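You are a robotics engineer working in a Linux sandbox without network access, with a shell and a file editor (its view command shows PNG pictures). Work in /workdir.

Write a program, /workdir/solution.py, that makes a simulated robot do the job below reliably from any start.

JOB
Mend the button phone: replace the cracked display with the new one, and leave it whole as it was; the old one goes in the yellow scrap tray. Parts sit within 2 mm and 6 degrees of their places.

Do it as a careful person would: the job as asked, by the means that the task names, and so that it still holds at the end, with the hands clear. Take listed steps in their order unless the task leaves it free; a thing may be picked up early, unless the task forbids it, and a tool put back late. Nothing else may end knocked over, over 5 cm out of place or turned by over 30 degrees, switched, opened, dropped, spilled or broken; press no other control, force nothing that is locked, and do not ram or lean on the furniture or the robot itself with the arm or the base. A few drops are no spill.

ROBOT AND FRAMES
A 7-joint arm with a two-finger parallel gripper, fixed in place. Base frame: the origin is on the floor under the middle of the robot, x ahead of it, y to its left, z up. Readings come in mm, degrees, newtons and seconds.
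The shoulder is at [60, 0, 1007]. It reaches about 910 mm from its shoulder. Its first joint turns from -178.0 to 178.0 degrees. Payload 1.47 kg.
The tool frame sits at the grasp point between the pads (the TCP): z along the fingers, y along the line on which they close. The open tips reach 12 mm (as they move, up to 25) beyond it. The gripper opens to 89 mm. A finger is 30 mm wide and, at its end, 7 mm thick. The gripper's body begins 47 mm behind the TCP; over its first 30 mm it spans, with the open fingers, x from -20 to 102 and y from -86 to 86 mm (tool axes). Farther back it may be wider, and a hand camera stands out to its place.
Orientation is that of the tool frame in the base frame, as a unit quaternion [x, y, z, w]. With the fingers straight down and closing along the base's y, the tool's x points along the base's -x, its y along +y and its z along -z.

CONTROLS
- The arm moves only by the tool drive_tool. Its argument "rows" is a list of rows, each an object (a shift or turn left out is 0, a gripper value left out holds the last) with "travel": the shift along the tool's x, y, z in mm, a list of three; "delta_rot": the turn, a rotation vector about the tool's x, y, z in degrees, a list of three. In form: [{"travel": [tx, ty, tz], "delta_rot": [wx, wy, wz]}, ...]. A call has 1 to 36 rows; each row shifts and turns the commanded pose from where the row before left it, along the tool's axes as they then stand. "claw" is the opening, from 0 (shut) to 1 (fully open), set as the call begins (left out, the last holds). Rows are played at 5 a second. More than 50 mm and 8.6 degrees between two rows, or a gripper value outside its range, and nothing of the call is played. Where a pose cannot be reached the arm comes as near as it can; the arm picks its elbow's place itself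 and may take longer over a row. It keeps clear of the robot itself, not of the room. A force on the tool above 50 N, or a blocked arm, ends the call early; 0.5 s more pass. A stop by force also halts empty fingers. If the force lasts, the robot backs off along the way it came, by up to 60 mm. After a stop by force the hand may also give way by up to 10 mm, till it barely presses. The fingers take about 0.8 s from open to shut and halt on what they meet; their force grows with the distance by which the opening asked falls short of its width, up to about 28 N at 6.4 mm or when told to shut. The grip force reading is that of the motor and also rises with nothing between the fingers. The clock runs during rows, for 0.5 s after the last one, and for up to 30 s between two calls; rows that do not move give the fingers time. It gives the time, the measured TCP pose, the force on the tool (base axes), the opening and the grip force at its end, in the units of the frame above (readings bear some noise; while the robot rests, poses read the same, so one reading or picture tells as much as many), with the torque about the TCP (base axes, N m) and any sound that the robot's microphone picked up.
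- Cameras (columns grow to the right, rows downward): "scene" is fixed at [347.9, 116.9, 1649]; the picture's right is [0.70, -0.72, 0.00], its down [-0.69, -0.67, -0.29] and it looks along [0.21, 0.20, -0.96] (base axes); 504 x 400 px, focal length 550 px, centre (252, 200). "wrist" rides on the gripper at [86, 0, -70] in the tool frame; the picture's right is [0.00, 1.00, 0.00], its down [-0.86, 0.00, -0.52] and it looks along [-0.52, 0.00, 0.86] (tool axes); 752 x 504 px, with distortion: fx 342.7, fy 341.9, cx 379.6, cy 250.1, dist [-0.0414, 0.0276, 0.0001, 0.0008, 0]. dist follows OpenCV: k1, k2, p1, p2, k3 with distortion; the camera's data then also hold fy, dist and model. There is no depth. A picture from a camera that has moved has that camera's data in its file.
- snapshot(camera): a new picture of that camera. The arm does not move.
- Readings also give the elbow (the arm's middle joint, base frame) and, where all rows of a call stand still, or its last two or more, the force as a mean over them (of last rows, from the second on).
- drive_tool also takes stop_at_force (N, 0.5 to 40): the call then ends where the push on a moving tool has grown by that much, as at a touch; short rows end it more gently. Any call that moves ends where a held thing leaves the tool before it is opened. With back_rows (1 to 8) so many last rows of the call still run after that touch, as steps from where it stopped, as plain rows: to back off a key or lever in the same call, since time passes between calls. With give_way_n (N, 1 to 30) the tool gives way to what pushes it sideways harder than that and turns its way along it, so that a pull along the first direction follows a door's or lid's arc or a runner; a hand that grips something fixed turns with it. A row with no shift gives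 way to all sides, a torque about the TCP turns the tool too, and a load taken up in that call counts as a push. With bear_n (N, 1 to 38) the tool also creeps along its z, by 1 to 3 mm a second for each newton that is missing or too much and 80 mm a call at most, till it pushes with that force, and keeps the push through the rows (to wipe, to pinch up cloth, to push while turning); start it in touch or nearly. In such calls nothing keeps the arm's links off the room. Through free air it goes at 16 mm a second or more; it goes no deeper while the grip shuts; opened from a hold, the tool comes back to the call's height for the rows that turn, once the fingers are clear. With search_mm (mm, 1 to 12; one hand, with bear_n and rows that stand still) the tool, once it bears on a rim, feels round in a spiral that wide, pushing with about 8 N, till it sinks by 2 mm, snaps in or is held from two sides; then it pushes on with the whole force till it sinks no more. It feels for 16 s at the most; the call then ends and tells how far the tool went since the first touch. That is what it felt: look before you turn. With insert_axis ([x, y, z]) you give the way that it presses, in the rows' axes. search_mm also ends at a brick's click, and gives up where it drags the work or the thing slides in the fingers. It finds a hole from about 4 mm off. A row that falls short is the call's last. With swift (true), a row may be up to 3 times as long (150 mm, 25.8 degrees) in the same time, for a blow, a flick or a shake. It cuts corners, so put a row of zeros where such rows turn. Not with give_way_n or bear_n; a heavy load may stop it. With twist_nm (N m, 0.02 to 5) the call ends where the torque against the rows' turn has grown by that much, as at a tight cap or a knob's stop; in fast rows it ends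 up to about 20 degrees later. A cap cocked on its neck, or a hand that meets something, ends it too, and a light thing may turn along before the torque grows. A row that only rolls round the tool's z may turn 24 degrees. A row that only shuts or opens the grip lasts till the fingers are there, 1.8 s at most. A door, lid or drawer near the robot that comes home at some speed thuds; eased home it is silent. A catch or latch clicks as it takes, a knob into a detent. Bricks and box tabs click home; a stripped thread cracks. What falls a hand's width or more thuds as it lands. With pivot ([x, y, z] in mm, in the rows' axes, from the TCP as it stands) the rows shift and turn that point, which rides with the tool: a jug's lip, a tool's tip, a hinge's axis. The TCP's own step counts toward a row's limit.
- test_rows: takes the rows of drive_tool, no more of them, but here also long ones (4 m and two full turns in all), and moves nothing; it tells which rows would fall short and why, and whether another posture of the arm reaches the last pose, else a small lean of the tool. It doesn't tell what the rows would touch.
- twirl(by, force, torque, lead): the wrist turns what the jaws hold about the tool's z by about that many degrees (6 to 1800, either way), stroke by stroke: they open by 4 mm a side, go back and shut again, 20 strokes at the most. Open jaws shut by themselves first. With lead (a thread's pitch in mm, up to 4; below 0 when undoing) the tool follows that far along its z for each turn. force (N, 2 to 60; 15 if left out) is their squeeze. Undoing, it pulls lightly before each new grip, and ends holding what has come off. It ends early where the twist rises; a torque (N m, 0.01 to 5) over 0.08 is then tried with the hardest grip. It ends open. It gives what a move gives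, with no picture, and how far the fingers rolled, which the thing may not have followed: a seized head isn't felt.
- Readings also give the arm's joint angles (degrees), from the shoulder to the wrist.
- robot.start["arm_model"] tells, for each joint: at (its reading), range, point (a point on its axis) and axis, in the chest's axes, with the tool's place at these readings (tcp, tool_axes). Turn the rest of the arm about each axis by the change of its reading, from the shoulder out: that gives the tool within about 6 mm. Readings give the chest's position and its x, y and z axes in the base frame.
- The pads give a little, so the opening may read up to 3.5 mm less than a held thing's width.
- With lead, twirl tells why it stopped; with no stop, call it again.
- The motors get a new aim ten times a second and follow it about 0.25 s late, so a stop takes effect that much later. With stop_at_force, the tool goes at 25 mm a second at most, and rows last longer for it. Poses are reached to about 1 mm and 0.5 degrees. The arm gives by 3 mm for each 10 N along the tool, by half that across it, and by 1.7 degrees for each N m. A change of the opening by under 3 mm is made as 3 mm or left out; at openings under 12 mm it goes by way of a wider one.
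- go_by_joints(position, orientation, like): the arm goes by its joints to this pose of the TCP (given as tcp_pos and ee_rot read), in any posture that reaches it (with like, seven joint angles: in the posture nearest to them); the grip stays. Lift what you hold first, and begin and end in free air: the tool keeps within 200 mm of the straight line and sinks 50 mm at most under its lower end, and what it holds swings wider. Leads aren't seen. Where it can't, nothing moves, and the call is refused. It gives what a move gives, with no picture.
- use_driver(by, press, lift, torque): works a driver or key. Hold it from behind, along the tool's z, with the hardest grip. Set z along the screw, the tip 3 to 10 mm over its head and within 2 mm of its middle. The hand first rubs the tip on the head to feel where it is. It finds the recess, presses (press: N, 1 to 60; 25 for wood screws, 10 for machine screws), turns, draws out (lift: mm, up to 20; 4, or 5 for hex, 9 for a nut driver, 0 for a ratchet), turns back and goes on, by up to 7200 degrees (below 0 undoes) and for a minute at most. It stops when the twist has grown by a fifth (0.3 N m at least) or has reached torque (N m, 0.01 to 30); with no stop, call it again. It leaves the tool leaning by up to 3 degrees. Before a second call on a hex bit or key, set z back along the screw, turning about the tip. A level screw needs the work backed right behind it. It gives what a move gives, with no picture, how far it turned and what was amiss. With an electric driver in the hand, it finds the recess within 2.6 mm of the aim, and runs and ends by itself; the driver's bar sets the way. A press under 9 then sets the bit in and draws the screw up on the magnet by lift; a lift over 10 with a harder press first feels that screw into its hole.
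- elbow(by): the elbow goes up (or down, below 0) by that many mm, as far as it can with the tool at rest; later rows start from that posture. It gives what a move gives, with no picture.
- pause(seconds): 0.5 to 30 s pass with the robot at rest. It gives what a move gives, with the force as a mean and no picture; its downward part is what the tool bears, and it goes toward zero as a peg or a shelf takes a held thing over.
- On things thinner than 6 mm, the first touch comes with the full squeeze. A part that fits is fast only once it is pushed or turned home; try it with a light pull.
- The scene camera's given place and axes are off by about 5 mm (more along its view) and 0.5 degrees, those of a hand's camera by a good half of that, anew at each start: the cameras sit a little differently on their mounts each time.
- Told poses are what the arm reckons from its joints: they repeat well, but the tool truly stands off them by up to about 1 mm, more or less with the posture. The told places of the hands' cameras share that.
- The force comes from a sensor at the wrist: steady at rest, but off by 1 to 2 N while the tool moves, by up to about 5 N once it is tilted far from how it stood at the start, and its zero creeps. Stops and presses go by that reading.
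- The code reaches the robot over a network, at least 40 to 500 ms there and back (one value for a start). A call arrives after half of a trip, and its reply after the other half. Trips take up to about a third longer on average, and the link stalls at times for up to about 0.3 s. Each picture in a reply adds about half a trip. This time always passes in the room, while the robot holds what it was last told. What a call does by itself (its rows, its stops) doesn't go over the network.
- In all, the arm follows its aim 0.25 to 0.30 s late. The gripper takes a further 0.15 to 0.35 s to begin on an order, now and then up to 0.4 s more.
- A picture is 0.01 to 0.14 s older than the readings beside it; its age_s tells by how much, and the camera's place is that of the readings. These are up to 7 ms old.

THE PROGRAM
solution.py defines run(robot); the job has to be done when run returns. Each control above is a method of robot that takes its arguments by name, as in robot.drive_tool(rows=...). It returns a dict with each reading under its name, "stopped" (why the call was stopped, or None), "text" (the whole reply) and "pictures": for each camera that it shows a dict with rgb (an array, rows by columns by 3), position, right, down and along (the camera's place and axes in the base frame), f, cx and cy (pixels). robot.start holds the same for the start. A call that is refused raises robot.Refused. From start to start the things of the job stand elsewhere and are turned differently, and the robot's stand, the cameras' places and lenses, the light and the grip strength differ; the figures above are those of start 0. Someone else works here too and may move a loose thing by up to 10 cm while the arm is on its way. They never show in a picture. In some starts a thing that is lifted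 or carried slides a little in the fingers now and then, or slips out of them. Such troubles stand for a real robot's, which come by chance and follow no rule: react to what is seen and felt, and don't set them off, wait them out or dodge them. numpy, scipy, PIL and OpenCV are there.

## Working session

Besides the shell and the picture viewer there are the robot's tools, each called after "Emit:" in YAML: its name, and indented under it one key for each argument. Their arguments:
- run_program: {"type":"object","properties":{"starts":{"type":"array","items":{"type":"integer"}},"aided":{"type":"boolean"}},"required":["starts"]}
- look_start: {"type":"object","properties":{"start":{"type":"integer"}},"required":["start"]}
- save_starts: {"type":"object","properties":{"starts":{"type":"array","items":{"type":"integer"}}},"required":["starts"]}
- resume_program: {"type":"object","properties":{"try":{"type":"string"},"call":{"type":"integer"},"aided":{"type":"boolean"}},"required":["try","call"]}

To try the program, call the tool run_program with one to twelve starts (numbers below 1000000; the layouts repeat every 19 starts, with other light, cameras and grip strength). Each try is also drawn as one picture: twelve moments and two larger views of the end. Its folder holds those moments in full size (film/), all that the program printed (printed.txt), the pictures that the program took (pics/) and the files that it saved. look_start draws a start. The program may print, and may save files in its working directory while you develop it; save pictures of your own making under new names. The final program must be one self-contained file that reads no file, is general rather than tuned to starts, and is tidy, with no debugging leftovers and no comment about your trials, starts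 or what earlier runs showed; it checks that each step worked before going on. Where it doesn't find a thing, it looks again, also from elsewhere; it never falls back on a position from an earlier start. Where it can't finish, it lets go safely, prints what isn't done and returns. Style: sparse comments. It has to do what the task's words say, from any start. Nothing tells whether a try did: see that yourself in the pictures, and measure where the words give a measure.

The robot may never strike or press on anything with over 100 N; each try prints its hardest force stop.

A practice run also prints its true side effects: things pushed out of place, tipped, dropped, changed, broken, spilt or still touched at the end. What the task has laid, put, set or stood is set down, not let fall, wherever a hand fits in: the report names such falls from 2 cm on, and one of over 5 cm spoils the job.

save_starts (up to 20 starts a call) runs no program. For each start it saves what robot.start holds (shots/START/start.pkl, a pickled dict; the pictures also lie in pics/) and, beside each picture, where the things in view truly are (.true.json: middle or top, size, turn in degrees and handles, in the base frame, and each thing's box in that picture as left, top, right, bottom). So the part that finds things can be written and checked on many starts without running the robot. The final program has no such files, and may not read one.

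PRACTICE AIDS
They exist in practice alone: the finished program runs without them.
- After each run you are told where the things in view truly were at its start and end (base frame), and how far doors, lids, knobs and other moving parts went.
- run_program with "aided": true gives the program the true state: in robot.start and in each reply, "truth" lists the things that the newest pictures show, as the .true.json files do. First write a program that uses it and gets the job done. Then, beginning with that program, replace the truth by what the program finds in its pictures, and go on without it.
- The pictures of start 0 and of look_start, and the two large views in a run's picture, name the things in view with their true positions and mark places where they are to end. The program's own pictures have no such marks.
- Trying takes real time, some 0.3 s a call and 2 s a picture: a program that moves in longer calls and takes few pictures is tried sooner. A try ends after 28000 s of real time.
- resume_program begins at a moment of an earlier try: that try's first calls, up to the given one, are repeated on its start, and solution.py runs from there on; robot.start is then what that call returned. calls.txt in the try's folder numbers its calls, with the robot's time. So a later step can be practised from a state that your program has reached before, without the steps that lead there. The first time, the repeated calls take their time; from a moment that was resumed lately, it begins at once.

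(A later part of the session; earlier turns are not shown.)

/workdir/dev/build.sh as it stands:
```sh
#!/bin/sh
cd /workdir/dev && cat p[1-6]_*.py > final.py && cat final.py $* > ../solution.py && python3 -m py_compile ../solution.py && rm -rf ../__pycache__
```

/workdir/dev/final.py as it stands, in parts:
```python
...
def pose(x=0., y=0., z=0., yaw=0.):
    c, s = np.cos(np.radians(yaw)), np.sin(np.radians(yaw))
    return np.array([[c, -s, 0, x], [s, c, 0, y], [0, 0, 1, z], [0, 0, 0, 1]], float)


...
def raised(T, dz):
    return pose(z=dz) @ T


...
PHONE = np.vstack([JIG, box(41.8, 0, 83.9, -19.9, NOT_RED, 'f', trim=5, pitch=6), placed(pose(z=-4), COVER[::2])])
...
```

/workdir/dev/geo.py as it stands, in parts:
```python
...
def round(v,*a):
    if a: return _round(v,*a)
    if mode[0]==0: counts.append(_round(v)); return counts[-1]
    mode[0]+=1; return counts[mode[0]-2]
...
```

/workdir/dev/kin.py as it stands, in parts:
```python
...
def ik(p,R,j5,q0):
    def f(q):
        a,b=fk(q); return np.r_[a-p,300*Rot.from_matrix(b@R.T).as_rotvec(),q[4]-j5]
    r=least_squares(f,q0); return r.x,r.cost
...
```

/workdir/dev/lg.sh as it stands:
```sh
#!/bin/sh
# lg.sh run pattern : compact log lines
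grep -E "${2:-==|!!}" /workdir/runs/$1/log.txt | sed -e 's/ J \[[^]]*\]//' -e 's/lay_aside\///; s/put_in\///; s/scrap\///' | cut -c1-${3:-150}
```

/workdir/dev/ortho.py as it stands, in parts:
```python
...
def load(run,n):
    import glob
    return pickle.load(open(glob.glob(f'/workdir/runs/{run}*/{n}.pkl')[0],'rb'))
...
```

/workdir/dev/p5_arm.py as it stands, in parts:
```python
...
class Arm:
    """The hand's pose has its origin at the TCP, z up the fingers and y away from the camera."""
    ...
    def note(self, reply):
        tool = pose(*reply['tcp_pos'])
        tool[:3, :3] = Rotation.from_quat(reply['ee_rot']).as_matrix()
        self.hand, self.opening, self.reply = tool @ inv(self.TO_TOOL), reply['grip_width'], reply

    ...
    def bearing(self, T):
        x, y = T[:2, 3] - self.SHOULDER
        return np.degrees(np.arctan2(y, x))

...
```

```bash
cd /workdir/dev && ./lg.sh 022_start37 "." 210 | sed -n 1,175p | cut -c1-230
```

```text
      truth new display [574.0 283.0 753.0 -61.0] 0
      truth display bezel [441.0 398.0 769.0 -45.0] 0
      truth keypad [405.0 362.0 771.0 -45.0] 0
      truth front cover [423.0 380.0 768.0 -45.0] 0
      truth cracked display [438.0 395.0 768.0 -45.0] 0
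      truth scrap tray [310.0 493.0 751.0 -45.0] 0
   v1 find_phone:search PHONE 0.94 [412.84 373.49 767.29 -0.20 0.03 -45.06] hand [7.91 229.74 -269.41 -0.16 -0.12 44.94] [0.94 0.76 0.76 0.25 0.23]
2 6s find_phone/confirm_phone [313.8 317.9 937.3 -0.1 0.1 -45.0] F [-0.2 -0.1 0.1] w 88.8 0.1
3 8s find_phone/confirm_phone [313.2 316.3 937.5 -0.1 0.1 -45.0] F [-0.2 0.0 0.1] w 88.8 0.0
4 10s find_phone/confirm_phone [313.2 316.3 937.5 -0.1 0.1 -45.0] F [-0.1 -0.1 0.2] w 88.8 0.0
      truth display rest [545.0 223.0 745.0 -61.0] 0
      truth button phone leaflet [601.0 502.0 873.0 -46.0] 0
      truth torch lens [596.0 51.0 746.0 -45.0] 0
6 12s find_phone/confirm_phone [313.4 316.4 937.5 0.0 0.0 -45.0] F [-0.1 -0.1 0.0] w 70.0 0.0
8 15s find_phone/confirm_phone [313.4 316.4 937.5 0.0 0.0 -45.0] F [-0.1 0.0 0.0] w 52.0 0.0
10 18s find_phone/confirm_phone [313.4 316.4 937.5 0.0 0.0 -45.0] F [-0.1 -0.1 0.1] w 36.0 0.2
12 20s find_phone/confirm_phone [313.4 316.4 937.5 0.0 0.0 -45.0] F [0.0 0.0 0.1] w 24.0 0.0
14 26s find_phone/confirm_phone [313.4 316.4 937.5 0.0 0.0 -45.0] F [-0.2 0.0 0.1] w 88.8 0.1
      MOUNT True [2.32 -84.31 69.73]
15 30s find_phone/confirm_phone [392.5 351.5 877.0 0.0 0.0 -45.0] F [-0.3 0.1 0.0] w 88.8 0.0
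   v7 find_phone/confirm_phone:search PHONE 0.93 [423.27 380.84 765.87 0.12 -0.12 -44.98] hand [1.03 42.50 -111.13 0.15 -0.06 -0.01] [0.93 0.78 0.67 0.19 0.17]
== STEP lay_aside front cover
17 33s seek_room [-1.0 -42.6 111.1 0.0 0.0 0.0] F [-0.1 0.0 0.2] w 88.8 0.0
18 36s seek_room/travel [-1.4 -42.9 190.2 0.0 0.0 0.0] F [-0.1 -0.1 0.2] w 88.8 0.0
19 38s seek_room/travel [-50.5 -115.0 190.2 0.0 0.0 0.0] F [-0.1 -0.1 0.1] w 88.8 0.2
21 42s find/travel [0.2 0.4 190.2 0.0 0.0 0.0] F [-0.2 -0.1 -0.1] w 88.8 0.0
22 45s find/travel [0.6 -0.4 52.5 0.0 0.0 0.0] F [-0.2 -0.2 0.2] w 88.8 0.1
23 48s find [0.7 -0.4 52.6 0.0 0.0 0.0] F [-0.2 -0.2 0.2] w 70.8 0.1
      truth earpiece [0.4 47.3 6.1 -0.0] 0
   v9 find COVER 0.99 [-0.37 -0.08 -3.71 0.09 -0.05 0.01] hand [-1.06 0.28 -56.33 0.09 -0.05 0.00] 
25 50s pick [0.7 -0.4 52.6 0.0 0.0 0.0] F [-0.1 -0.2 0.1] w 58.8 0.1
26 53s pick [-0.7 0.2 27.4 0.0 0.0 0.0] F [-0.1 -0.1 0.2] w 58.8 0.1
27 55s pick [-0.2 0.1 27.4 0.0 0.0 0.0] F [-0.2 0.1 0.1] w 58.8 0.1
   v10 pick COVER 0.98 [-0.31 -0.26 -3.64 -0.06 -0.04 0.01] hand [-0.08 -0.39 -31.07 -0.06 -0.04 0.00] 
29 58s pick [-0.5 -0.7 21.7 0.0 0.0 0.0] F [-0.2 -0.2 0.0] w 58.8 0.0
   v11 pick COVER 0.98 [-0.43 -0.15 -3.85 -0.05 0.09 -0.01] hand [0.08 0.57 -25.57 -0.05 0.09 -0.03] 
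31 61s pick/close_on [-0.5 -0.7 21.8 -0.0 -0.1 0.0] F [0.1 -0.3 0.4] w 48.8 23.6
32 64s pick/lift [-0.2 -0.6 44.5 0.0 0.0 0.0] F [-0.1 -0.1 0.0] w 48.8 24.2 heard: pop
      truth front cover [0.4 -0.8 25.1 -0.0] 0
   v12 pick/watch COVER 0.82 [-0.18 -0.11 18.86 0.02 0.01 0.01] hand [-0.02 0.53 -25.67 0.02 0.01 -0.00] 
34 71s carry/travel [-0.8 -130.6 44.1 0.0 0.0 0.0] F [0.0 -0.1 0.0] w 48.8 23.9
35 76s carry/travel [-97.7 -129.9 44.6 0.0 0.0 0.0] F [0.0 -0.3 -0.2] w 48.8 24.2
      truth front cover [-97.2 -129.5 25.1 -0.0] 0
   v13 watch COVER 0.77 [-97.71 -129.46 19.04 -0.06 -0.07 -0.04] hand [-0.00 0.49 -25.58 -0.06 -0.07 -0.05] 
37 83s set_down [-98.3 -130.2 0.1 0.0 0.0 0.0] F [0.0 0.0 0.2] w 48.8 23.6 TOUCH
38 85s open_hand [-98.3 -130.2 0.1 0.0 0.0 0.0] F [0.0 0.0 0.2] w 58.4 0.1
== STEP lay_aside keypad
39 87s rise [-98.3 -130.6 50.7 -0.0 -0.1 0.0] F [0.0 0.0 0.1] w 58.4 0.0
40 89s seek_room [-98.3 -130.6 50.7 0.0 0.0 0.0] F [-0.2 0.0 0.1] w 88.8 0.0
41 92s seek_room/travel [-98.6 -130.4 190.5 0.0 0.0 0.0] F [-0.4 -0.1 0.0] w 88.8 0.1
42 95s seek_room/travel [-50.0 -115.0 189.7 0.0 0.0 0.0] F [-0.4 0.1 0.2] w 88.8 0.0
      truth front cover [-97.9 -130.2 -19.9 -0.0] 0
44 98s find/travel [0.4 -29.8 190.3 0.0 0.0 0.0] F [-0.5 0.0 0.0] w 88.8 0.0
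45 101s find/travel [0.0 -28.6 50.9 0.0 0.0 0.0] F [-0.3 0.1 0.3] w 88.8 0.0
46 104s find [0.1 -28.5 50.9 0.0 0.0 0.0] F [-0.3 0.2 0.3] w 62.0 0.0
   v15 find KEYPAD 0.94 [-0.44 -25.68 0.13 0.20 -0.09 0.00] hand [-0.56 2.83 -50.79 0.20 -0.09 -0.01] 
48 106s pick [-0.0 -28.5 50.9 0.0 0.0 0.0] F [-0.4 0.2 0.4] w 50.0 0.0
49 109s pick [-0.1 -29.0 30.7 0.0 0.0 0.0] F [-0.4 0.1 0.2] w 50.0 0.2
50 110s pick [-0.1 -29.0 30.8 0.0 0.0 0.0] F [-0.3 0.1 0.2] w 50.0 0.1
51 112s pick [-0.3 -28.9 30.8 0.0 0.0 0.0] F [-0.2 -0.1 0.4] w 50.0 0.0
   v16 pick KEYPAD 0.90 [-0.26 -25.67 0.02 0.08 -0.07 0.06] hand [0.06 3.26 -30.81 0.08 -0.07 0.04] 
53 115s pick [-0.2 -29.1 24.3 0.0 0.0 0.0] F [-0.3 0.1 0.3] w 50.0 0.0
   v17 pick KEYPAD 0.84 [-0.43 -25.59 -0.02 0.15 0.15 0.04] hand [-0.27 3.48 -24.34 0.15 0.15 0.03] 
55 118s pick/close_on [-0.1 -29.1 24.3 0.0 0.0 0.0] F [-0.3 0.0 0.2] w 40.0 11.1
56 120s pick/lift [-0.2 -29.2 35.3 0.0 0.0 0.0] F [-0.2 0.0 0.0] w 40.0 11.2
      truth keypad [0.4 -26.2 16.1 -0.0] 0
   v18 pick/watch KEYPAD 0.87 [-0.23 -25.40 10.79 0.44 0.09 0.00] hand [-0.06 3.81 -24.54 0.44 0.09 -0.01] 
58 127s carry/travel [-0.7 -133.7 35.4 0.0 0.0 0.0] F [0.0 0.1 0.2] w 40.0 10.2
      truth keypad [-0.3 -130.2 16.1 -0.0] 0
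      truth port cover [425.3 -110.5 -21.9 -0.0] 0
   v19 watch KEYPAD 0.91 [-0.74 -129.72 10.76 0.52 0.03 0.02] hand [-0.05 3.93 -24.66 0.52 0.03 0.01] 
60 133s set_down [-0.6 -134.0 -1.6 0.0 0.0 0.0] F [0.0 0.0 0.6] w 40.0 11.1 TOUCH
61 135s open_hand [-0.6 -134.1 -1.6 0.0 0.0 0.0] F [-0.2 -0.1 0.3] w 50.4 0.0
== STEP lay_aside bezel
62 137s rise [-0.6 -134.7 51.1 0.0 0.0 0.0] F [-0.3 0.0 0.4] w 50.4 0.1
63 141s find/travel [0.2 28.0 51.0 0.0 0.0 0.0] F [-0.2 -0.1 0.3] w 50.4 0.1
64 143s find [0.1 27.9 51.1 0.0 0.0 0.0] F [-0.1 -0.1 0.4] w 59.2 0.0
      truth keypad [-0.3 -131.6 -20.9 -0.0] 0
   v20 find BEZEL 0.92 [-0.29 24.83 0.12 -0.12 -0.26 0.00] hand [-0.42 -3.10 -51.00 -0.12 -0.26 -0.01] 
66 145s pick [0.1 27.9 51.1 0.0 0.0 0.0] F [-0.1 -0.2 0.4] w 47.2 0.0
67 148s pick [-0.0 27.8 30.3 0.0 0.0 0.0] F [-0.3 0.0 0.5] w 47.2 0.1
   v21 pick BEZEL 0.93 [-0.29 24.76 0.20 -0.80 -0.97 0.03] hand [-0.28 -3.02 -30.13 -0.80 -0.97 0.02] 
69 151s pick [-0.5 26.7 24.9 0.0 0.0 0.0] F [-0.2 -0.1 0.5] w 47.2 0.1
70 152s pick [-0.6 27.0 24.0 0.0 0.0 0.0] F [-0.2 -0.1 0.4] w 47.2 0.1
   v22 pick BEZEL 0.93 [-0.42 24.62 0.05 -0.01 -0.41 0.03] hand [0.22 -2.39 -23.98 -0.01 -0.41 0.01] 
72 155s pick/close_on [-0.5 27.1 24.3 -0.0 -0.1 0.0] F [0.1 -0.4 0.3] w 36.8 11.3
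73 157s pick/lift [-0.6 27.9 31.8 -0.0 -0.1 0.0] F [-0.2 0.0 0.3] w 36.8 11.1
      truth display bezel [-0.3 25.4 10.1 -0.0] 0
      truth earpiece [-0.3 48.0 13.1 -0.0] 0
   v23 pick/watch BEZEL 0.95 [-0.62 25.62 7.45 -0.05 0.04 0.04] hand [-0.01 -2.22 -24.38 -0.00 0.15 0.03] 
75 162s carry/travel [0.0 -30.1 32.6 -0.0 -0.1 0.0] F [0.1 -0.1 0.4] w 36.8 11.0
      truth display bezel [1.1 -32.6 11.1 -0.0] 0
      truth earpiece [0.4 -9.3 14.1 -0.0] 0
   v24 watch BEZEL 0.95 [0.07 -32.43 8.30 -0.07 -0.06 0.03] hand [-0.02 -2.29 -24.33 -0.03 0.04 0.02] 
77 166s set_down [0.0 -30.1 24.3 0.0 0.0 0.0] F [-0.1 -0.1 1.2] w 36.8 10.4 TOUCH
78 168s open_hand [0.0 -30.1 24.3 0.0 0.0 0.0] F [-0.3 -0.1 0.5] w 46.4 0.1
79 170s find/travel [0.6 -30.7 50.9 -0.0 -0.1 0.0] F [0.0 -0.2 0.3] w 46.4 0.1
80 172s find/travel [-0.1 -29.6 50.8 0.0 0.0 0.0] F [-0.2 -0.2 0.4] w 46.4 0.1
81 174s find [0.0 -29.6 50.9 0.2 0.4 0.0] F [-0.1 0.0 0.3] w 59.6 0.0
      truth display bezel [0.4 -33.3 2.1 -0.0] 0
      truth earpiece [0.4 -10.7 5.1 -0.0] 0
   v25 find BEZEL 0.95 [0.36 -32.87 0.19 -0.18 -0.31 0.01] hand [0.69 -3.46 -50.72 -0.36 -0.73 -0.00] 
   v25 check_earpiece/pocket_filled BEZEL 0.95 [0.36 -32.87 0.19 -0.18 -0.31 0.01] hand [0.69 -3.46 -50.72 -0.36 -0.73 -0.00] 
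   v25 check_earpiece/pocket_filled EARPIECE 0.83 [0.27 -9.53 3.87 2.89 -0.55 -0.29] hand [0.58 19.89 -47.12 2.71 -0.97 -0.29] 
== POCKET True
== STEP scrap cracked display
   v26 seek_tray:search TRAY 0.78 [-162.58 -8.05 -27.44 -0.02 0.08 179.87] hand [-162.04 21.31 -79.63 -0.68 0.35 179.86] [0.78 0.70 0.57 0.42 0.42]
84 178s seek_tray/lookouts [0.0 -29.6 50.9 0.2 0.4 0.0] F [-0.2 -0.1 0.5] w 88.4 0.0
85 181s seek_tray/lookouts/travel [0.0 -29.6 110.2 0.2 0.4 0.0] F [-0.1 0.0 0.4] w 88.4 0.2
86 183s seek_tray/lookouts/travel [-120.4 -13.9 109.2 0.0 0.1 16.5] F [0.0 -0.1 0.4] w 88.4 0.1 out of reach, approached as far as the arm can: row 7 (row 7: joint 1 at its end (1 is at the shoulder); short
   v27 seek_tray:search TRAY 0.86 [-159.38 -0.85 -24.05 -0.42 0.27 0.26] hand [-33.47 23.45 -133.35 -0.42 0.23 -16.22] [0.86 0.86 0.51 0.50 0.48]
88 187s find/travel [0.1 20.3 110.3 -0.0 -0.4 0.2] F [-0.2 -0.1 0.3] w 88.4 0.0
89 190s find/travel [-0.3 20.1 50.3 0.0 0.1 0.2] F [-0.3 -0.2 0.5] w 88.4 0.1
90 192s find [-0.4 20.1 50.4 0.0 0.1 -0.3] F [-0.2 -0.2 0.4] w 56.4 0.0
   v28 find DISPLAY 1.00 [-0.30 20.90 -0.21 0.03 0.08 -0.17] hand [0.16 0.78 -50.64 -0.02 -0.03 0.18] 
      streaks 0.581
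92 195s pick [-0.4 20.1 50.4 0.0 0.1 -0.3] F [-0.1 -0.2 0.5] w 44.4 0.1
93 197s pick [-0.2 20.3 30.1 -0.0 0.3 0.2] F [-0.3 -0.1 0.7] w 44.4 0.1
   v29 pick DISPLAY 1.00 [-0.29 20.99 -0.30 0.22 0.04 -0.10] hand [0.00 0.71 -30.43 0.24 -0.22 -0.26] 
95 200s pick [-0.6 20.4 23.6 -0.0 -0.4 -0.3] F [-0.3 -0.1 0.6] w 44.4 0.2
   v30 pick DISPLAY 1.00 [-0.35 21.31 -0.18 0.22 -0.19 -0.09] hand [0.08 0.89 -23.80 0.24 0.17 0.26] 
97 204s pick/close_on [-0.6 19.8 24.4 -0.1 -0.2 -0.2] F [-0.3 -0.4 3.2] w 34.0 11.2
98 206s pick/lift [-0.7 19.7 34.9 0.0 -0.3 -0.2] F [-0.3 0.1 0.4] w 34.0 10.3
      truth cracked display [-0.3 19.7 12.1 -0.0] 0
   v31 pick/watch DISPLAY 0.95 [-0.56 20.54 10.32 0.62 0.18 -0.05] hand [-0.03 0.89 -24.60 0.60 0.44 0.15] 
100 212s carry/travel [-101.1 4.8 36.1 0.5 0.2 14.0] F [-0.4 -0.1 0.6] w 34.0 10.7 out of reach, approached as far as the arm can: row 7 (row 7: joint 1 at its end (1 is at the shoulder); short
      truth cracked display [-100.7 5.6 13.1 14.0] 1
   v32 watch DISPLAY 0.89 [-101.42 5.93 11.48 1.14 0.54 14.09] hand [-0.03 0.95 -24.65 0.72 0.27 0.13] 
   v32 scrap:search TRAY 0.65 [-157.04 -0.85 -23.95 -0.66 -0.44 -179.91] hand [-55.56 7.50 -60.27 0.39 0.98 166.12] [0.65 0.65 0.50 0.50 0.29]
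102 215s carry/travel [-101.6 5.0 35.8 0.5 0.2 14.0] F [-0.1 -0.1 0.6] w 34.0 10.4 out of reach, approached as far as the arm can: row 1 (row 1: joint 1 at its end (1 is at the shoulder); short
      truth cracked display [-101.4 4.9 13.1 14.0] 1
   v33 watch DISPLAY 0.89 [-101.99 6.08 11.17 1.13 0.53 14.09] hand [-0.03 0.96 -24.66 0.72 0.26 0.13] 
   v33 scrap:search TRAY 0.65 [-156.69 -0.85 -24.40 0.57 0.49 179.99] hand [-54.70 7.14 -60.41 0.31 1.05 166.02] [0.65 0.65 0.48 0.48 0.05]
104 218s carry/travel [-101.8 4.9 36.2 0.5 0.2 14.0] F [-0.1 0.0 0.6] w 34.0 11.0 out of reach, approached as far as the arm can: row 1 (row 1: joint 1 at its end (1 is at the shoulder); short
   v34 watch DISPLAY 0.90 [-102.20 6.00 11.59 1.16 0.49 14.09] hand [-0.02 0.96 -24.65 0.74 0.21 0.13] 
   v34 scrap:search TRAY 0.64 [-157.00 -1.01 -23.99 -0.59 -0.47 -179.91] hand [-54.82 7.07 -60.40 0.33 1.03 166.12] [0.64 0.62 0.47 0.45 0.29]
106 220s carry/travel [-102.8 5.0 35.8 0.5 0.2 14.5] F [-0.3 -0.1 0.5] w 34.0 10.9 out of reach, approached as far as the arm can: row 1 (row 1: joint 1 at its end (1 is at the shoulder); short
      truth cracked display [-102.1 5.6 13.1 15.0] 1
   v35 watch DISPLAY 0.89 [-103.19 6.12 11.22 1.13 0.52 14.60] hand [-0.02 0.93 -24.62 0.72 0.24 0.12] 
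   v35 scrap:search TRAY 0.67 [-157.79 -0.83 -24.89 -0.19 -0.22 -179.82] hand [-54.55 7.55 -60.90 -0.07 0.84 165.71] [0.67 0.63 0.45 0.45 0.04]
108 225s set_down [-102.7 5.0 20.4 0.5 0.2 14.4] F [-0.3 0.0 1.2] w 34.0 11.1 TOUCH
!! SETBACK ('the display does not rest on the floor of the tray',)
109 227s let_go [-102.7 5.0 20.2 0.5 0.2 14.4] F [-0.2 -0.2 0.6] w 34.0 10.7 TOUCH
110 228s let_go/open_hand [-102.7 5.0 20.3 0.5 0.2 14.4] F [-0.2 -0.3 0.6] w 44.4 0.2
111 231s rise [-103.0 4.9 50.8 0.5 0.2 14.4] F [-0.2 -0.1 0.5] w 44.4 0.1
112 232s take_stock/find/travel [-101.8 4.5 51.4 0.5 0.2 14.5] F [-0.3 -0.3 0.5] w 44.4 0.0
113 234s take_stock/find [-101.8 5.5 51.5 0.5 0.2 14.5] F [-0.4 -0.2 0.6] w 56.4 0.0
      truth cracked display [-90.1 10.6 -23.9 1.0] 0
      truth scrap tray [-160.1 -0.0 -14.9 -0.0] 0
   v36 take_stock/find DISPLAY 0.11 [-104.90 7.51 -8.67 5.37 -2.18 15.68] hand [-2.40 2.20 -60.22 4.57 -2.96 1.23] 
   v36 take_stock/find/spot:search DISPLAY 1.00 [-90.83 11.51 -26.22 -0.07 -0.02 0.57] hand [12.25 2.41 -77.74 -0.52 -0.20 -13.90] [1.00 1.00 0.79 0.55 0.37]
   v36 take_stock/find/spot:search DISPLAY 1.00 [-90.83 11.49 -26.19 -0.08 -0.02 0.57] hand [12.25 2.39 -77.71 -0.54 -0.19 -13.90] [1.00 0.62 0.52 0.51 0.27]
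   v36 take_stock/find/spot:search DISPLAY 1.00 [-90.83 11.48 -26.17 -0.10 -0.03 0.57] hand [12.25 2.38 -77.69 -0.55 -0.21 -13.90] [1.00 0.62 0.53 0.44 0.32]
   v36 take_stock/find/spot:search DISPLAY 0.53 [-91.72 -6.17 5.69 0.42 -17.03 -178.99] hand [6.91 -14.22 -45.71 1.34 16.40 164.96] [0.53 0.47 0.40 0.38 0.37]
      streaks 0.529
115 242s take_stock/find/travel [-90.6 10.1 50.7 0.0 0.1 0.4] F [-0.2 -0.2 0.5] w 56.4 0.0
116 243s take_stock/find [-90.7 10.0 50.7 0.0 0.1 0.4] F [-0.3 -0.2 0.6] w 56.4 0.1
   v37 take_stock/find DISPLAY 1.00 [-90.43 11.69 -26.36 0.10 -0.26 0.40] hand [0.39 1.64 -77.09 0.06 -0.37 0.02] 
      streaks 0.525
== STEP scrap cracked display
   v38 seek_tray:search TRAY 0.49 [-163.21 -11.26 -25.73 0.01 0.02 1.64] hand [-72.54 -20.84 -76.57 -0.03 -0.09 1.26] [0.49 0.48 0.38 0.38 0.30]
119 248s seek_tray/lookouts [-90.7 10.0 50.7 0.0 0.1 0.4] F [-0.2 -0.1 0.6] w 88.8 0.0
120 250s seek_tray/lookouts/travel [-90.9 10.2 110.2 0.0 0.1 0.4] F [-0.1 -0.1 0.7] w 88.8 0.1
121 253s seek_tray/lookouts/travel [-0.0 0.5 110.3 -0.3 -0.2 5.3] F [-0.2 -0.1 0.8] w 88.8 0.0
   v39 seek_tray:search TRAY 0.88 [-167.92 3.79 -31.10 -1.29 -0.46 179.58] hand [-167.41 19.66 -140.68 -0.92 -0.91 174.28] [0.88 0.64 0.59 0.43 0.43]
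123 257s find/travel [-90.1 10.1 110.2 0.0 0.4 0.3] F [-0.1 -0.2 0.7] w 88.8 0.0
124 260s find/travel [-90.6 10.6 51.8 0.4 -0.3 0.3] F [-0.1 -0.1 0.7] w 88.8 0.1
125 262s find [-90.6 10.6 51.8 0.4 -0.3 0.3] F [-0.2 -0.1 0.7] w 56.0 0.0
   v40 find DISPLAY 1.00 [-90.46 11.56 -26.27 0.26 -0.28 0.39] hand [-0.25 0.42 -78.10 -0.12 0.00 0.12] 
      streaks 0.540
127 265s pick [-90.6 10.6 51.8 0.4 -0.3 0.3] F [-0.1 -0.2 0.7] w 44.0 0.1
128 268s pick [-90.6 11.0 19.0 -0.1 -0.1 0.8] F [0.0 -0.2 1.7] w 44.0 0.0 TOUCH
!! SETBACK ('the fingers do not get down beside the cracked display',)
129 270s let_go/open_hand [-90.7 11.0 18.9 -0.2 -0.2 0.8] F [-0.1 -0.1 0.6] w 54.0 0.1
130 272s rise [-89.8 11.4 50.8 -0.2 -0.2 0.8] F [-0.1 0.0 0.5] w 54.0 0.1
```

```bash
cd /workdir && grep -n -E "^(1|2|3|15|86|100) " runs/022_start37/log.txt | cut -c1-400; sed -n 1,8p runs/022_start37/calls.txt | cut -c1-600; cat runs/019_start37/printed.txt; python3 - <<'E'
import pickle,glob,re
for s in range(39):
    try: d=pickle.load(open(f'/workdir/shots/{s}/start.pkl','rb'))
    except Exception as e: print(s,e); continue
    print(s, d['tcp_pos'], d['ee_rot'], d['joint angles'], d['elbow'])
print(d['arm_model'])
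E
```

```text
8:2 6s find_phone/confirm_phone [313.8 317.9 937.3 -0.1 0.1 -45.0] F [-0.2 -0.1 0.1] w 88.8 0.1 J [-17 133 -171]
9:3 8s find_phone/confirm_phone [313.2 316.3 937.5 -0.1 0.1 -45.0] F [-0.2 0.0 0.1] w 88.8 0.0 J [-17 133 -171]
20:15 30s find_phone/confirm_phone [392.5 351.5 877.0 0.0 0.0 -45.0] F [-0.3 0.1 0.0] w 88.8 0.0 J [-95 118 -144]
110:86 183s seek_tray/lookouts/travel [-120.4 -13.9 109.2 0.0 0.1 16.5] F [0.0 -0.1 0.4] w 88.4 0.1 J [-91 106 -142] out of reach, approached as far as the arm can: row 7 (row 7: joint 1 at its end (1 is at the shoulder); short
126:100 212s scrap/carry/travel [-101.1 4.8 36.1 0.5 0.2 14.0] F [-0.4 -0.1 0.6] w 34.0 10.7 J [-88 105 -139] out of reach, approached as far as the arm can: row 7 (row 7: joint 1 at its end (1 is at the shoulder); short
1 0.2 s snapshot
2 6.5 s drive_tool
3 8.4 s drive_tool
4 9.9 s drive_tool
5 10.3 s snapshot
6 12.4 s drive_tool
7 12.8 s snapshot
8 15.0 s drive_tool
Stopped: it found no way there; nothing moved. Not done: scrapping the old display, fitting the new display, fitting the bezel, fitting the earpiece, fitting the keypad, fitting the front cover
0 [335.4, 146.8, 1022.8] [0.0, 1.0, 0.0, 0.0] [61.2, -37.2, -25.5, 137.1, -15.5, 77.8, -136.2] [13.0, -133.2, 1268.9]
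1 [374.7, 173.0, 1003.4] [0.0, 1.0, 0.0, 0.0] [57.3, -25.3, -24.4, 133.0, -10.8, 70.5, -141.3] [34.0, -80.9, 1291.9]
2 [119.8, 490.3, 1015.6] [0.0, 1.0, -0.001, 0.0] [82.4, 3.2, 0.7, 105.1, 0.0, 71.8, -97.0] [68.9, 67.9, 1296.9]
3 [338.9, 134.2, 1011.8] [0.001, 1.0, 0.0, 0.0] [59.4, -37.8, -26.3, 139.0, -16.3, 76.4, -138.0] [6.9, -135.1, 1267.0]
4 [233.4, 362.0, 1010.0] [0.001, 1.0, 0.0, 0.0] [65.6, -14.5, -1.1, 124.9, -0.3, 69.6, -115.3] [52.1, -21.1, 1304.0]
5 [458.9, -61.9, 1022.2] [0.0, 1.0, 0.0, 0.0] [-96.0, -49.4, 62.4, 119.4, 42.3, 89.3, 134.5] [127.9, 201.2, 1215.9]
6 [186.1, 361.5, 1011.2] [0.0, 1.0, 0.0, 0.0] [71.7, -18.2, -0.8, 128.1, -0.3, 70.1, -109.0] [48.0, -40.1, 1302.0]
7 [313.7, 293.8, 1018.5] [0.001, 1.0, 0.0, 0.0] [48.1, -17.3, 1.0, 126.1, 0.3, 71.2, -131.0] [34.9, -27.0, 1302.2]
8 [260.2, 297.4, 1038.0] [-0.002, 1.0, 0.0, 0.002] [56.2, -23.6, 0.0, 128.2, -0.2, 75.2, -124.1] [21.9, -57.0, 1296.9]
9 [255.7, 360.0, 1021.7] [0.0, 1.0, 0.0, 0.0] [62.4, -13.1, -0.8, 121.7, -0.2, 71.4, -118.4] [53.0, -14.0, 1304.1]
10 [442.4, 193.8, 1065.8] [0.0, 1.0, 0.0, 0.0] [64.5, -12.1, -33.6, 111.2, -6.8, 78.9, -147.2] [77.9, -28.9, 1303.0]
11 [431.6, 203.4, 1069.3] [0.0, 1.0, 0.0, 0.001] [65.6, -13.1, -32.6, 111.6, -7.2, 79.5, -145.0] [76.1, -33.0, 1302.1]
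12 [459.2, 56.9, 1050.7] [0.001, 1.0, 0.0, 0.0] [90.4, -41.8, -59.8, 116.0, -35.2, 88.6, -140.4] [107.1, -175.0, 1243.0]
13 [437.0, -151.6, 1098.7] [0.001, 1.0, 0.0, 0.0] [-45.6, -14.7, 20.2, 109.6, 5.1, 84.2, 153.5] [54.1, 31.8, 1303.1]
14 [378.9, 16.8, 1101.2] [0.0, 1.0, 0.001, 0.0] [63.1, -43.7, -38.0, 121.3, -25.2, 95.1, -148.7] [10.9, -168.9, 1246.7]
15 [461.4, 36.0, 1043.1] [0.001, 1.0, 0.0, 0.0] [88.4, -43.5, -60.4, 117.1, -36.8, 88.4, -142.2] [100.0, -184.0, 1236.9]
16 [377.5, 330.2, 1003.9] [0.0, 1.0, 0.0, 0.0] [45.1, -3.4, 1.0, 114.7, 0.1, 68.8, -133.9] [84.0, 25.2, 1303.1]
17 [184.3, 423.2, 1030.2] [0.001, 1.0, 0.001, 0.0] [71.9, -7.3, 1.6, 114.5, 0.2, 72.7, -106.5] [63.0, 14.0, 1304.0]
18 [379.6, 135.4, 1101.2] [-0.001, 1.0, 0.001, 0.0] [70.1, -32.1, -33.8, 118.4, -17.1, 89.1, -139.4] [46.9, -122.0, 1277.9]
19 [243.3, 363.8, 1068.8] [0.0, 1.0, 0.0, 0.0] [61.6, -14.0, 1.4, 114.8, 0.4, 79.2, -117.0] [48.9, -16.9, 1304.2]
20 [474.5, 244.6, 1004.7] [0.0, 1.0, -0.001, 0.0] [22.1, 1.0, 8.6, 109.6, -0.2, 69.5, -149.3] [110.0, 28.9, 1299.1]
21 [170.5, 354.5, 999.5] [0.0, 1.0, 0.0, 0.001] [73.4, -20.2, -0.6, 131.7, -0.3, 68.5, -107.0] [45.9, -49.9, 1300.0]
22 [83.6, 392.7, 1052.3] [0.002, 1.0, 0.0, -0.001] [85.5, -16.6, 0.9, 120.0, 0.4, 76.6, -93.6] [57.0, -33.2, 1303.2]
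23 [346.3, 401.2, 1023.8] [0.0, 1.0, 0.0, 0.0] [53.3, 2.8, 1.2, 104.3, -0.1, 72.9, -125.5] [99.0, 54.0, 1297.1]
24 [372.9, 119.0, 1052.7] [0.001, 1.0, 0.0, 0.0] [70.5, -37.5, -36.5, 128.3, -21.3, 83.8, -137.5] [41.0, -147.1, 1264.9]
25 [462.7, 44.2, 1055.3] [0.001, 1.0, -0.001, 0.0] [86.2, -38.5, -59.3, 115.3, -32.4, 87.3, -144.8] [94.0, -163.9, 1253.1]
26 [103.2, 455.2, 1067.6] [0.0, 1.0, -0.001, 0.0] [83.8, -4.3, 0.8, 105.1, 0.0, 79.2, -95.4] [63.0, 30.0, 1303.1]
27 [198.0, 371.9, 1018.1] [0.0, 1.0, 0.0, 0.0] [70.7, -15.7, -0.9, 124.7, -0.3, 70.9, -110.1] [50.9, -26.9, 1303.0]
28 [455.8, -81.4, 1008.2] [0.0, 1.0, 0.0, 0.0] [-97.1, -47.6, 63.5, 121.5, 41.5, 85.8, 132.7] [131.1, 192.9, 1222.0]
29 [187.1, 410.2, 998.3] [0.0, 1.0, 0.0, 0.0] [71.6, -8.7, 1.2, 121.2, 0.2, 67.5, -107.3] [60.9, 7.9, 1305.2]
30 [147.5, 343.7, 1074.4] [0.001, 1.0, -0.001, 0.0] [74.1, -24.0, 1.4, 122.6, 0.5, 81.5, -104.7] [39.1, -68.2, 1296.0]
31 [81.2, 396.6, 1035.6] [0.0, 1.0, 0.0, 0.0] [85.8, -15.8, 1.0, 122.0, 0.3, 73.8, -93.3] [57.0, -29.0, 1302.9]
32 [455.3, 83.4, 1035.9] [0.0, 1.0, 0.0, 0.0] [93.5, -41.6, -60.8, 118.3, -35.5, 86.0, -136.9] [115.9, -172.0, 1242.9]
33 [113.0, 356.6, 998.9] [0.001, 1.0, 0.0, 0.0] [81.3, -22.3, 0.2, 133.6, 0.1, 68.7, -98.5] [50.0, -62.0, 1297.8]
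34 [414.4, 336.3, 1070.7] [0.0, 1.0, -0.001, 0.0] [41.7, 1.9, 1.8, 97.7, -0.1, 80.5, -136.5] [104.9, 43.0, 1297.9]
35 [462.6, -6.5, 1011.4] [0.0, 1.0, 0.0, 0.0] [84.7, 61.1, -117.9, 119.7, 51.2, 96.7, 135.3] [129.1, 239.1, 1170.1]
36 [366.0, 100.0, 1100.7] [0.001, 1.0, 0.0, -0.001] [72.1, -40.2, -35.4, 121.4, -21.9, 93.0, -137.5] [41.1, -157.9, 1258.0]
37 [183.1, 381.4, 1036.7] [0.0, 1.0, 0.0, 0.0] [73.0, -15.1, -0.8, 121.1, -0.2, 74.0, -107.7] [52.8, -24.9, 1304.0]
38 [440.3, 33.2, 1068.5] [0.001, 1.0, 0.001, 0.0] [82.0, -42.3, -53.9, 117.1, -32.9, 90.8, -143.9] [78.0, -177.9, 1244.8]
{'at': [82.03, -42.28, -53.91, 117.08, -32.86, 90.82, -143.93], 'range': [[-175.0, 175.0], [-116.0, 118.0], [-175.0, 175.0], [-3.0, 181.0], [-175.0, 175.0], [-95.0, 178.0], [-175.0, 175.0]], 'point': [[60.0, 0.0, 0.0], [60.0, 0.0, 0.0], [32.7, -195.2, 216.8], [77.9, -178.5, 237.6], [378.8, -11.8, 308.1], [378.8, -11.8, 308.1], [440.3, 33.1, 211.2]], 'axis': [[0.0, 0.0, 1.0], [-0.9903, 0.1386, 0.0], [-0.0933, -0.6663, 0.7398], [-0.5004, 0.6737, 0.5437], [0.8088, 0.5879, 0.016], [-0.588, 0.8089, 0.0014], [0.0006, 0.0021, -1.0]], 'slides': [False, False, False, False, False, False, False], 'tcp': [440.4, 33.4, 61.4], 'tool_axes': [[-1.0, 0.001, -0.0006], [0.001, 1.0, 0.0021], [0.0006, 0.0021, -1.0]]}
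```

```bash
cd /workdir/dev && cat kin.py | head -80; cat mk.py; cat x1.py
```

```text
import pickle, numpy as np
from scipy.spatial.transform import Rotation as Rot
from scipy.optimize import least_squares
import sys; sys.path.insert(0,'/workdir/dev')
from base import *
d=pickle.load(open('/workdir/shots/0/start.pkl','rb')); M=d['arm_model']
def fk(q):
    p=np.array(M['tcp']);R=np.array(M['tool_axes']).T
    for i in range(6,-1,-1):
        r=Rot.from_rotvec(np.array(M['axis'][i])*np.radians(q[i]-M['at'][i])).as_matrix()
        p=r@(p-M['point'][i])+M['point'][i];R=r@R
    return p+d['chest position'],R
def ik(p,R,j5,q0):
    def f(q):
        a,b=fk(q); return np.r_[a-p,300*Rot.from_matrix(b@R.T).as_rotvec(),q[4]-j5]
    r=least_squares(f,q0); return r.x,r.cost
if __name__=='__main__':
  for p,yaw in (([564,310,790],-45),([494,451,790],-45),([423,380,790],-45),([423,380,900],-45),([600,416,790],-45),([747,224,780],-43),([574,283,780],-67),([487,529,780],-45)):
    print(p,yaw)
    az=np.degrees(np.arctan2(p[1],p[0]-60))
    for sg in (1,-1):
      q=np.array([az,30,0,90,0,60,165.])
      for j5 in (0,10,20,30,45):
        q,c=ik(np.array(p),tool(yaw),sg*j5,q)
        if j5 or sg>0: print('   ',np.round(q),round(c,3))
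"""mk.py RUN picture_no test.py : builds ../solution.py = final + hooks + state at that picture + test"""
import sys,pickle,subprocess,numpy as np
sys.argv,args=sys.argv[:1],sys.argv[1:]
from rv import *
r=Run(args[0]);n=int(args[1]);F=[f for f in r.fits if f['n']<=n];f=F[-1]
f7=[g for g in F if g['shape']=='PHONE'][-1]
state=dict(mount=(inv(f['hand'])@f['camera']).tolist(),phone=f['phone'].tolist(),tint=table_tint(r.view(f7),level(f7['T'])).tolist())
open('state.tmp','w').write(f'''
def _setup(robot):
    job = _S['job'] = Repair(_Robot(robot)); s = {state!r}
    job.arm.mount, job.phone, job.tint = (np.array(s[k]) for k in ('mount', 'phone', 'tint'))
    for part in (job.old, *job.layers[1:]): part.pose, part.seated = job.seat_of(part), True
    job.robot.start = dict(robot.start, pictures=dict(scene=job.arm.picture('scene')))
    return job
def run(robot):
    try: test(_setup(robot))
    except Exception: _log('!! CRASH', _tb.format_exc()); raise
    finally: _pk.dump(dict(fits=_S['fits'], pics=_S['pics'], sizes=_S.get('sizes')), open('fits.pkl', 'wb'))
''')
subprocess.run(['./build.sh','hooks.py','state.tmp',args[2]])
def test(job):
    arm, part = job.arm, job.old
    for dy, dz, seq in [(-2.3,0,[]),(-3,0,[]),(-3.7,0,[]),(-4.4,0,[]),(-1.3,1.4,[35.5]),(-1.3,1.4,[37,33.5]),(-1.3,2,[35.5]),(-1.3,2,[37,33.5]),(-1.3,1.4,[32.5]),(-1.3,2,[33.3]),(-1.3,1.1,[]),(-1.3,-.7,[]),(-1.3,-1.3,[])]:
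        arm.grip(44)
        part.pose, _ = refine(arm.look(), part.shape, part.pose, job.LYING)
        target = level(part.pose) @ part.grasp @ pose(0, dy, dz)
        arm.move(target)
        for _ in range(6):
            if not arm.nudge(target, (.4, .25, .3, .7, .7, .5)): break
        view = arm.look()
        part.pose, _ = refine(view, part.shape, part.pose, job.LYING)
        seat = job.find_seat(view, part)
        before = arm.hand
        for o in seq: arm.grip(o); _log('   TRY step', o, arm.opening, arm.reply['finger_force'])
        arm.grip(30.2)
        _log('== TRY hand-disp', _f(offset(level(part.pose), before)), 'hand-seat', _f(offset(seat, before)[:3]), 'moved', _f(offset(before, arm.hand)[:3], 1), arm.opening, arm.reply['finger_force'], arm.reply['ft_force'])
    arm.grip(44)
```

```bash
cd /workdir/dev && cat > x2.py <<'E'
def run(robot):
    arm = Arm(robot)
    q0 = robot.start['joint angles']; p0, r0 = robot.start['tcp_pos'], robot.start['ee_rot']
    def go(tag, T, like, back=True):
        tool = T @ arm.TO_TOOL
        try:
            d = robot.go_by_joints(position=tool[:3, 3].tolist(), orientation=Rotation.from_matrix(tool[:3, :3]).as_quat().tolist(), **({'like': like} if like else {}))
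            print(tag, 'OK', d['t'], d['joint angles'], d['elbow']); arm.note(d)
            if back:
                d = robot.go_by_joints(position=p0, orientation=r0, like=q0); print('   back', d['t'], d['joint angles']); arm.note(d)
        except robot.Refused as e:
            print(tag, 'REFUSED', e)
    T = pose(313.8, 317.9, 937.3, -45)
    L = lambda T: [arm.bearing(T) + 28, 35, -36, 96, 30, 60, 150]
    go('plain', T, L(T))
    go('again', T, L(T))
    go('high', raised(T, 80), L(T))
    U = T @ pose(0, 60); go('far', U, L(U))
    U = T @ pose(30, 110); go('far2', U, L(U))
    U = T @ pose(yaw=20); go('yaw20', U, L(U))
    U = T @ pose(yaw=45); go('yaw45', U, L(U))
    U = T @ pose(yaw=90); go('yaw90', U, L(U), False)
    go('then plain', T, L(T))
E
./build.sh x2.py
```

```text
(no output)
```

Emit:
run_program:
  starts: [37]
  aided: true

```text
start 37: the program ran to its end; ended at 46 s after 13 calls; force stops 0; side effects: none; picture: runs/023_start37/film.png
truly, at the start (base frame, mm): new display middle [574.0, 283.0, 753.0], turned -61.0 degrees; display bezel middle [441.0, 398.0, 769.0], turned -45.0 degrees; keypad middle [405.0, 362.0, 771.0], turned -45.0 degrees; front cover middle [423.0, 380.0, 768.0], turned -45.0 degrees; cracked display middle [438.0, 395.0, 768.0], turned -45.0 degrees; yellow scrap tray top [310.0, 493.0, 744.0], turned -45.0 degrees; scrap tray middle [310.0, 493.0, 751.0], turned -45.0 degrees
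truly, at the end (base frame, mm): new display middle [574.0, 283.0, 753.0], turned -61.0 degrees; display bezel middle [441.0, 398.0, 769.0], turned -45.0 degrees; keypad middle [405.0, 362.0, 771.0], turned -45.0 degrees; front cover middle [423.0, 380.0, 768.0], turned -45.0 degrees; cracked display middle [438.0, 395.0, 768.0], turned -45.0 degrees; yellow scrap tray top [310.0, 493.0, 744.0], turned -45.0 degrees; scrap tray middle [310.0, 493.0, 751.0], turned -45.0 degrees; display rest middle [545.0, 223.0, 745.0], turned -61.0 degrees; button phone leaflet middle [601.0, 502.0, 873.0], turned -46.0 degrees; round cell middle [666.0, 138.0, 776.0], turned -45.0 degrees; torch lens middle [596.0, 51.0, 746.0], turned -45.0 degrees; round cell middle [693.0, 165.0, 776.0], turned -45.0 degrees
plain REFUSED it found no way there; nothing moved
again REFUSED it found no way there; nothing moved
high REFUSED it found no way there; nothing moved
far REFUSED it found no way there; nothing moved
far2 OK 8.4 [99.1, 17.8, -57.8, 109.0, 17.1, 62.5, 169.4] [86.1, 121.8, 1276.8]
   back 14.9 [73.1, -15.2, -1.0, 121.2, -0.1, 73.9, -107.8]
yaw20 OK 21.4 [43.8, -9.8, 7.3, 132.6, 1.5, 57.3, 165.0] [55.8, 6.1, 1305.2]
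   back 27.8 [73.3, -15.3, -1.1, 121.4, -0.3, 73.7, -107.6]
yaw45 OK 33.8 [47.5, -10.1, 3.7, 132.9, 1.0, 57.1, 140.6] [57.9, 1.9, 1305.0]
   back 39.8 [71.5, -15.3, 0.5, 121.3, 0.2, 73.7, -108.1]
yaw90 OK 45.0 [91.8, -13.0, -38.6, 132.8, -9.4, 57.8, 104.0] [94.1, -24.9, 1301.8]
then plain REFUSED it found no way there; nothing moved
```

```bash
cd /workdir/runs && python3 - <<'E'
import glob,re,numpy as np
for f in sorted(glob.glob('01[4-9]*/log.txt')+glob.glob('02*/log.txt')):
    t=open(f).read()
    J=np.array([[float(x) for x in m.split()] for m in re.findall(r' J \[([^\]]*)\]',t)])
    if len(J)<60: continue
    m=re.findall(r'confirm_phone:search PHONE \S+ \[([^\]]*)\]',t)
    p=[float(x) for x in m[-1].split()] if m else [0]*6
    b=np.degrees(np.arctan2(p[1],p[0]-60))
    print(f[:-8], 'phone %.0f %.0f yaw %.0f bearing %.0f reach %.0f lead %.0f'%(p[0],p[1],p[5],b,np.hypot(p[1],p[0]-60),p[5]+90-b),'j3',J[:,0].min(),J[:,0].max(),'j7',J[:,2].min(),J[:,2].max(),'oor',t.count('out of reach'))
E
```

```text
015_start1 phone 530 416 yaw -45 bearing 42 reach 628 lead 3 j3 -73.0 -33.0 j7 138.0 176.0 oor 0
016_start10 phone 636 310 yaw -45 bearing 28 reach 654 lead 17 j3 -55.0 -1.0 j7 128.0 169.0 oor 1
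016_start2 phone 529 346 yaw -45 bearing 36 reach 582 lead 9 j3 -104.0 -27.0 j7 130.0 176.0 oor 0
017_start0 phone 565 310 yaw -45 bearing 32 reach 593 lead 13 j3 -37.0 -12.0 j7 144.0 176.0 oor 0
017_start3 phone 530 345 yaw -45 bearing 36 reach 583 lead 9 j3 -104.0 -11.0 j7 135.0 176.0 oor 0
017_start4 phone 494 380 yaw -45 bearing 41 reach 577 lead 4 j3 -105.0 -64.0 j7 120.0 151.0 oor 0
017_start5 phone 494 381 yaw -45 bearing 41 reach 578 lead 4 j3 -103.0 -60.0 j7 132.0 162.0 oor 0
017_start6 phone 565 381 yaw -45 bearing 37 reach 632 lead 8 j3 -61.0 -33.0 j7 144.0 175.0 oor 0
018_start0 phone 565 310 yaw -45 bearing 32 reach 592 lead 13 j3 -38.0 85.0 j7 -175.0 175.0 oor 0
018_start14 phone 530 417 yaw -45 bearing 42 reach 629 lead 3 j3 -46.0 -18.0 j7 71.0 175.0 oor 0
018_start4 phone 495 380 yaw -45 bearing 41 reach 578 lead 4 j3 -105.0 -62.0 j7 120.0 151.0 oor 0
018_start7 phone 495 452 yaw -45 bearing 46 reach 627 lead -1 j3 -81.0 -42.0 j7 147.0 176.0 oor 0
019_start11 phone 601 346 yaw -45 bearing 33 reach 642 lead 12 j3 -47.0 -30.0 j7 139.0 169.0 oor 0
019_start12 phone 565 380 yaw -45 bearing 37 reach 632 lead 8 j3 -53.0 -34.0 j7 146.0 176.0 oor 0
019_start13 phone 495 239 yaw -45 bearing 29 reach 496 lead 16 j3 -15.0 18.0 j7 136.0 176.0 oor 0
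019_start15 phone 600 346 yaw -45 bearing 33 reach 641 lead 12 j3 -47.0 -31.0 j7 142.0 171.0 oor 0
019_start16 phone 600 416 yaw -45 bearing 38 reach 682 lead 7 j3 -48.0 -29.0 j7 143.0 170.0 oor 0
019_start17 phone 495 452 yaw -45 bearing 46 reach 627 lead -1 j3 -81.0 -43.0 j7 134.0 175.0 oor 0
019_start20 phone 530 417 yaw -45 bearing 42 reach 628 lead 3 j3 -70.0 -34.0 j7 138.0 175.0 oor 0
019_start21 phone 529 345 yaw -45 bearing 36 reach 583 lead 9 j3 -103.0 -42.0 j7 127.0 171.0 oor 0
019_start29 phone 636 310 yaw -45 bearing 28 reach 654 lead 17 j3 -51.0 -1.0 j7 135.0 169.0 oor 1
019_start8 phone 494 311 yaw -45 bearing 36 reach 534 lead 10 j3 -115.0 11.0 j7 134.0 176.0 oor 0
019_start9 phone 530 275 yaw -45 bearing 30 reach 544 lead 15 j3 -21.0 7.0 j7 142.0 176.0 oor 0
020_start9 phone 0 0 yaw 0 bearing 180 reach 60 lead -90 j3 -4.0 -3.0 j7 164.0 165.0 oor 0
021_start9 phone 0 0 yaw 0 bearing 180 reach 60 lead -90 j3 -5.0 -3.0 j7 164.0 165.0 oor 0
022_start37 phone 423 381 yaw -45 bearing 46 reach 526 lead -1 j3 -112.0 -17.0 j7 -171.0 143.0 oor 15
022_start8 phone 493 311 yaw -45 bearing 36 reach 534 lead 10 j3 -115.0 102.0 j7 -176.0 176.0 oor 0
022_start9 phone 530 275 yaw -45 bearing 30 reach 544 lead 15 j3 -20.0 7.0 j7 143.0 175.0 oor 0
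```

```bash
cd /workdir/dev && cat > k2.py <<'E'
from kin import *
def need(p,yaw):
    az=np.degrees(np.arctan2(p[1],p[0]-60)); best=None
    q=np.array([az+60,50,-80,110,50,80,150.])
    out=[]
    for j5 in (50,40,30,20,14,10,6,3):
        q,c=ik(np.array(p),tool(yaw),j5,q)
        if c<1e-3: out.append(q.copy())
    return min(out,key=lambda q:max(q[0],q[6])) if out else None
c,s=np.cos(np.radians(-45)),np.sin(np.radians(-45))
for ph in ((423,380),(494,311),(495,452)):
  for x,y,z in ((0,0,25),(-50,-115,190),(0,-130,0),(-98,-130,0),(-98,-130,190),(-160,0,0),(-160,-130,0),(0,-190,0),(-98,-190,0),(100,-130,0)):
    p=[ph[0]+c*x-s*y,ph[1]+s*x+c*y,766+z]
    az=np.degrees(np.arctan2(p[1],p[0]-60))
    print(ph,(x,y,z),'lead %.0f reach %.0f'%(45-az,np.hypot(p[1],p[0]-60)),np.round(need(p,-45)))
E
python3 k2.py
```

```text
(423, 380) (0, 0, 25) lead -1 reach 526 [101.  45. -61. 112.  50.  55. 149.]
(423, 380) (-50, -115, 190) lead -9 reach 415 [ 143.   54. -109.  125.   50.   83.  149.]
(423, 380) (0, -130, 0) lead -2 reach 396 [120.  31. -69. 141.  50.  39. 146.]
(423, 380) (-98, -130, 0) lead -16 reach 410 [131.  32. -67. 138.  50.  40. 160.]
(423, 380) (-98, -130, 190) lead -16 reach 410 [ 150.   54. -110.  126.   50.   83.  155.]
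(423, 380) (-160, 0, 0) lead -18 reach 553 [110.  49. -55. 105.  50.  54. 167.]
(423, 380) (-160, -130, 0) lead -24 reach 431 [134.  34. -64. 134.  50.  42. 168.]
(423, 380) (0, -190, 0) lead -2 reach 336 [138.  26. -83. 153.  50.  34. 146.]
(423, 380) (-98, -190, 0) lead -18 reach 353 [148.  27. -78. 150.  50.  35. 162.]
(423, 380) (100, -130, 0) lead 13 reach 405 [104.  32. -68. 139.  50.  39. 132.]
(494, 311) (0, 0, 25) lead 9 reach 534 [ 89.  46. -61. 110.  50.  55. 138.]
(494, 311) (-50, -115, 190) lead 5 reach 413 [ 129.   54. -110.  125.   50.   83.  135.]
(494, 311) (0, -130, 0) lead 12 reach 406 [104.  32. -68. 139.  50.  39. 132.]
(494, 311) (-98, -130, 0) lead -2 reach 397 [120.  31. -69. 141.  50.  39. 146.]
(494, 311) (-98, -130, 190) lead -2 reach 397 [ 139.   55. -112.  128.   50.   84.  141.]
(494, 311) (-160, 0, 0) lead -8 reach 532 [103.  46. -56. 111.  50.  51. 156.]
(494, 311) (-160, -130, 0) lead -10 reach 403 [127.  32. -68. 139.  50.  39. 155.]
(494, 311) (0, -190, 0) lead 14 reach 348 [117.  27. -80. 151.  50.  35. 130.]
(494, 311) (-98, -190, 0) lead -2 reach 337 [137.  26. -83. 153.  50.  34. 146.]
(494, 311) (100, -130, 0) lead 25 reach 439 [ 84.  35. -63. 132.  50.  42. 120.]
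(495, 452) (0, 0, 25) lead -1 reach 627 [ 84.  58. -55.  83.  50.  65. 155.]
(495, 452) (-50, -115, 190) lead -7 reach 516 [120.  49. -92. 104.  50.  82. 153.]
(495, 452) (0, -130, 0) lead -1 reach 497 [101.  42. -58. 119.  50.  48. 148.]
(495, 452) (-98, -130, 0) lead -12 reach 509 [110.  44. -57. 116.  50.  49. 159.]
(495, 452) (-98, -130, 190) lead -12 reach 509 [127.  49. -93. 105.  50.  82. 158.]
(495, 452) (-160, 0, 0) lead -15 reach 650 [ 93.  63. -51.  76.  50.  65. 171.]
(495, 452) (-160, -130, 0) lead -19 reach 526 [115.  46. -56. 112.  50.  51. 167.]
(495, 452) (0, -190, 0) lead -2 reach 437 [111.  35. -63. 132.  50.  42. 146.]
(495, 452) (-98, -190, 0) lead -14 reach 451 [121.  37. -62. 129.  50.  43. 159.]
(495, 452) (100, -130, 0) lead 10 reach 505 [ 89.  43. -57. 117.  50.  49. 137.]
```

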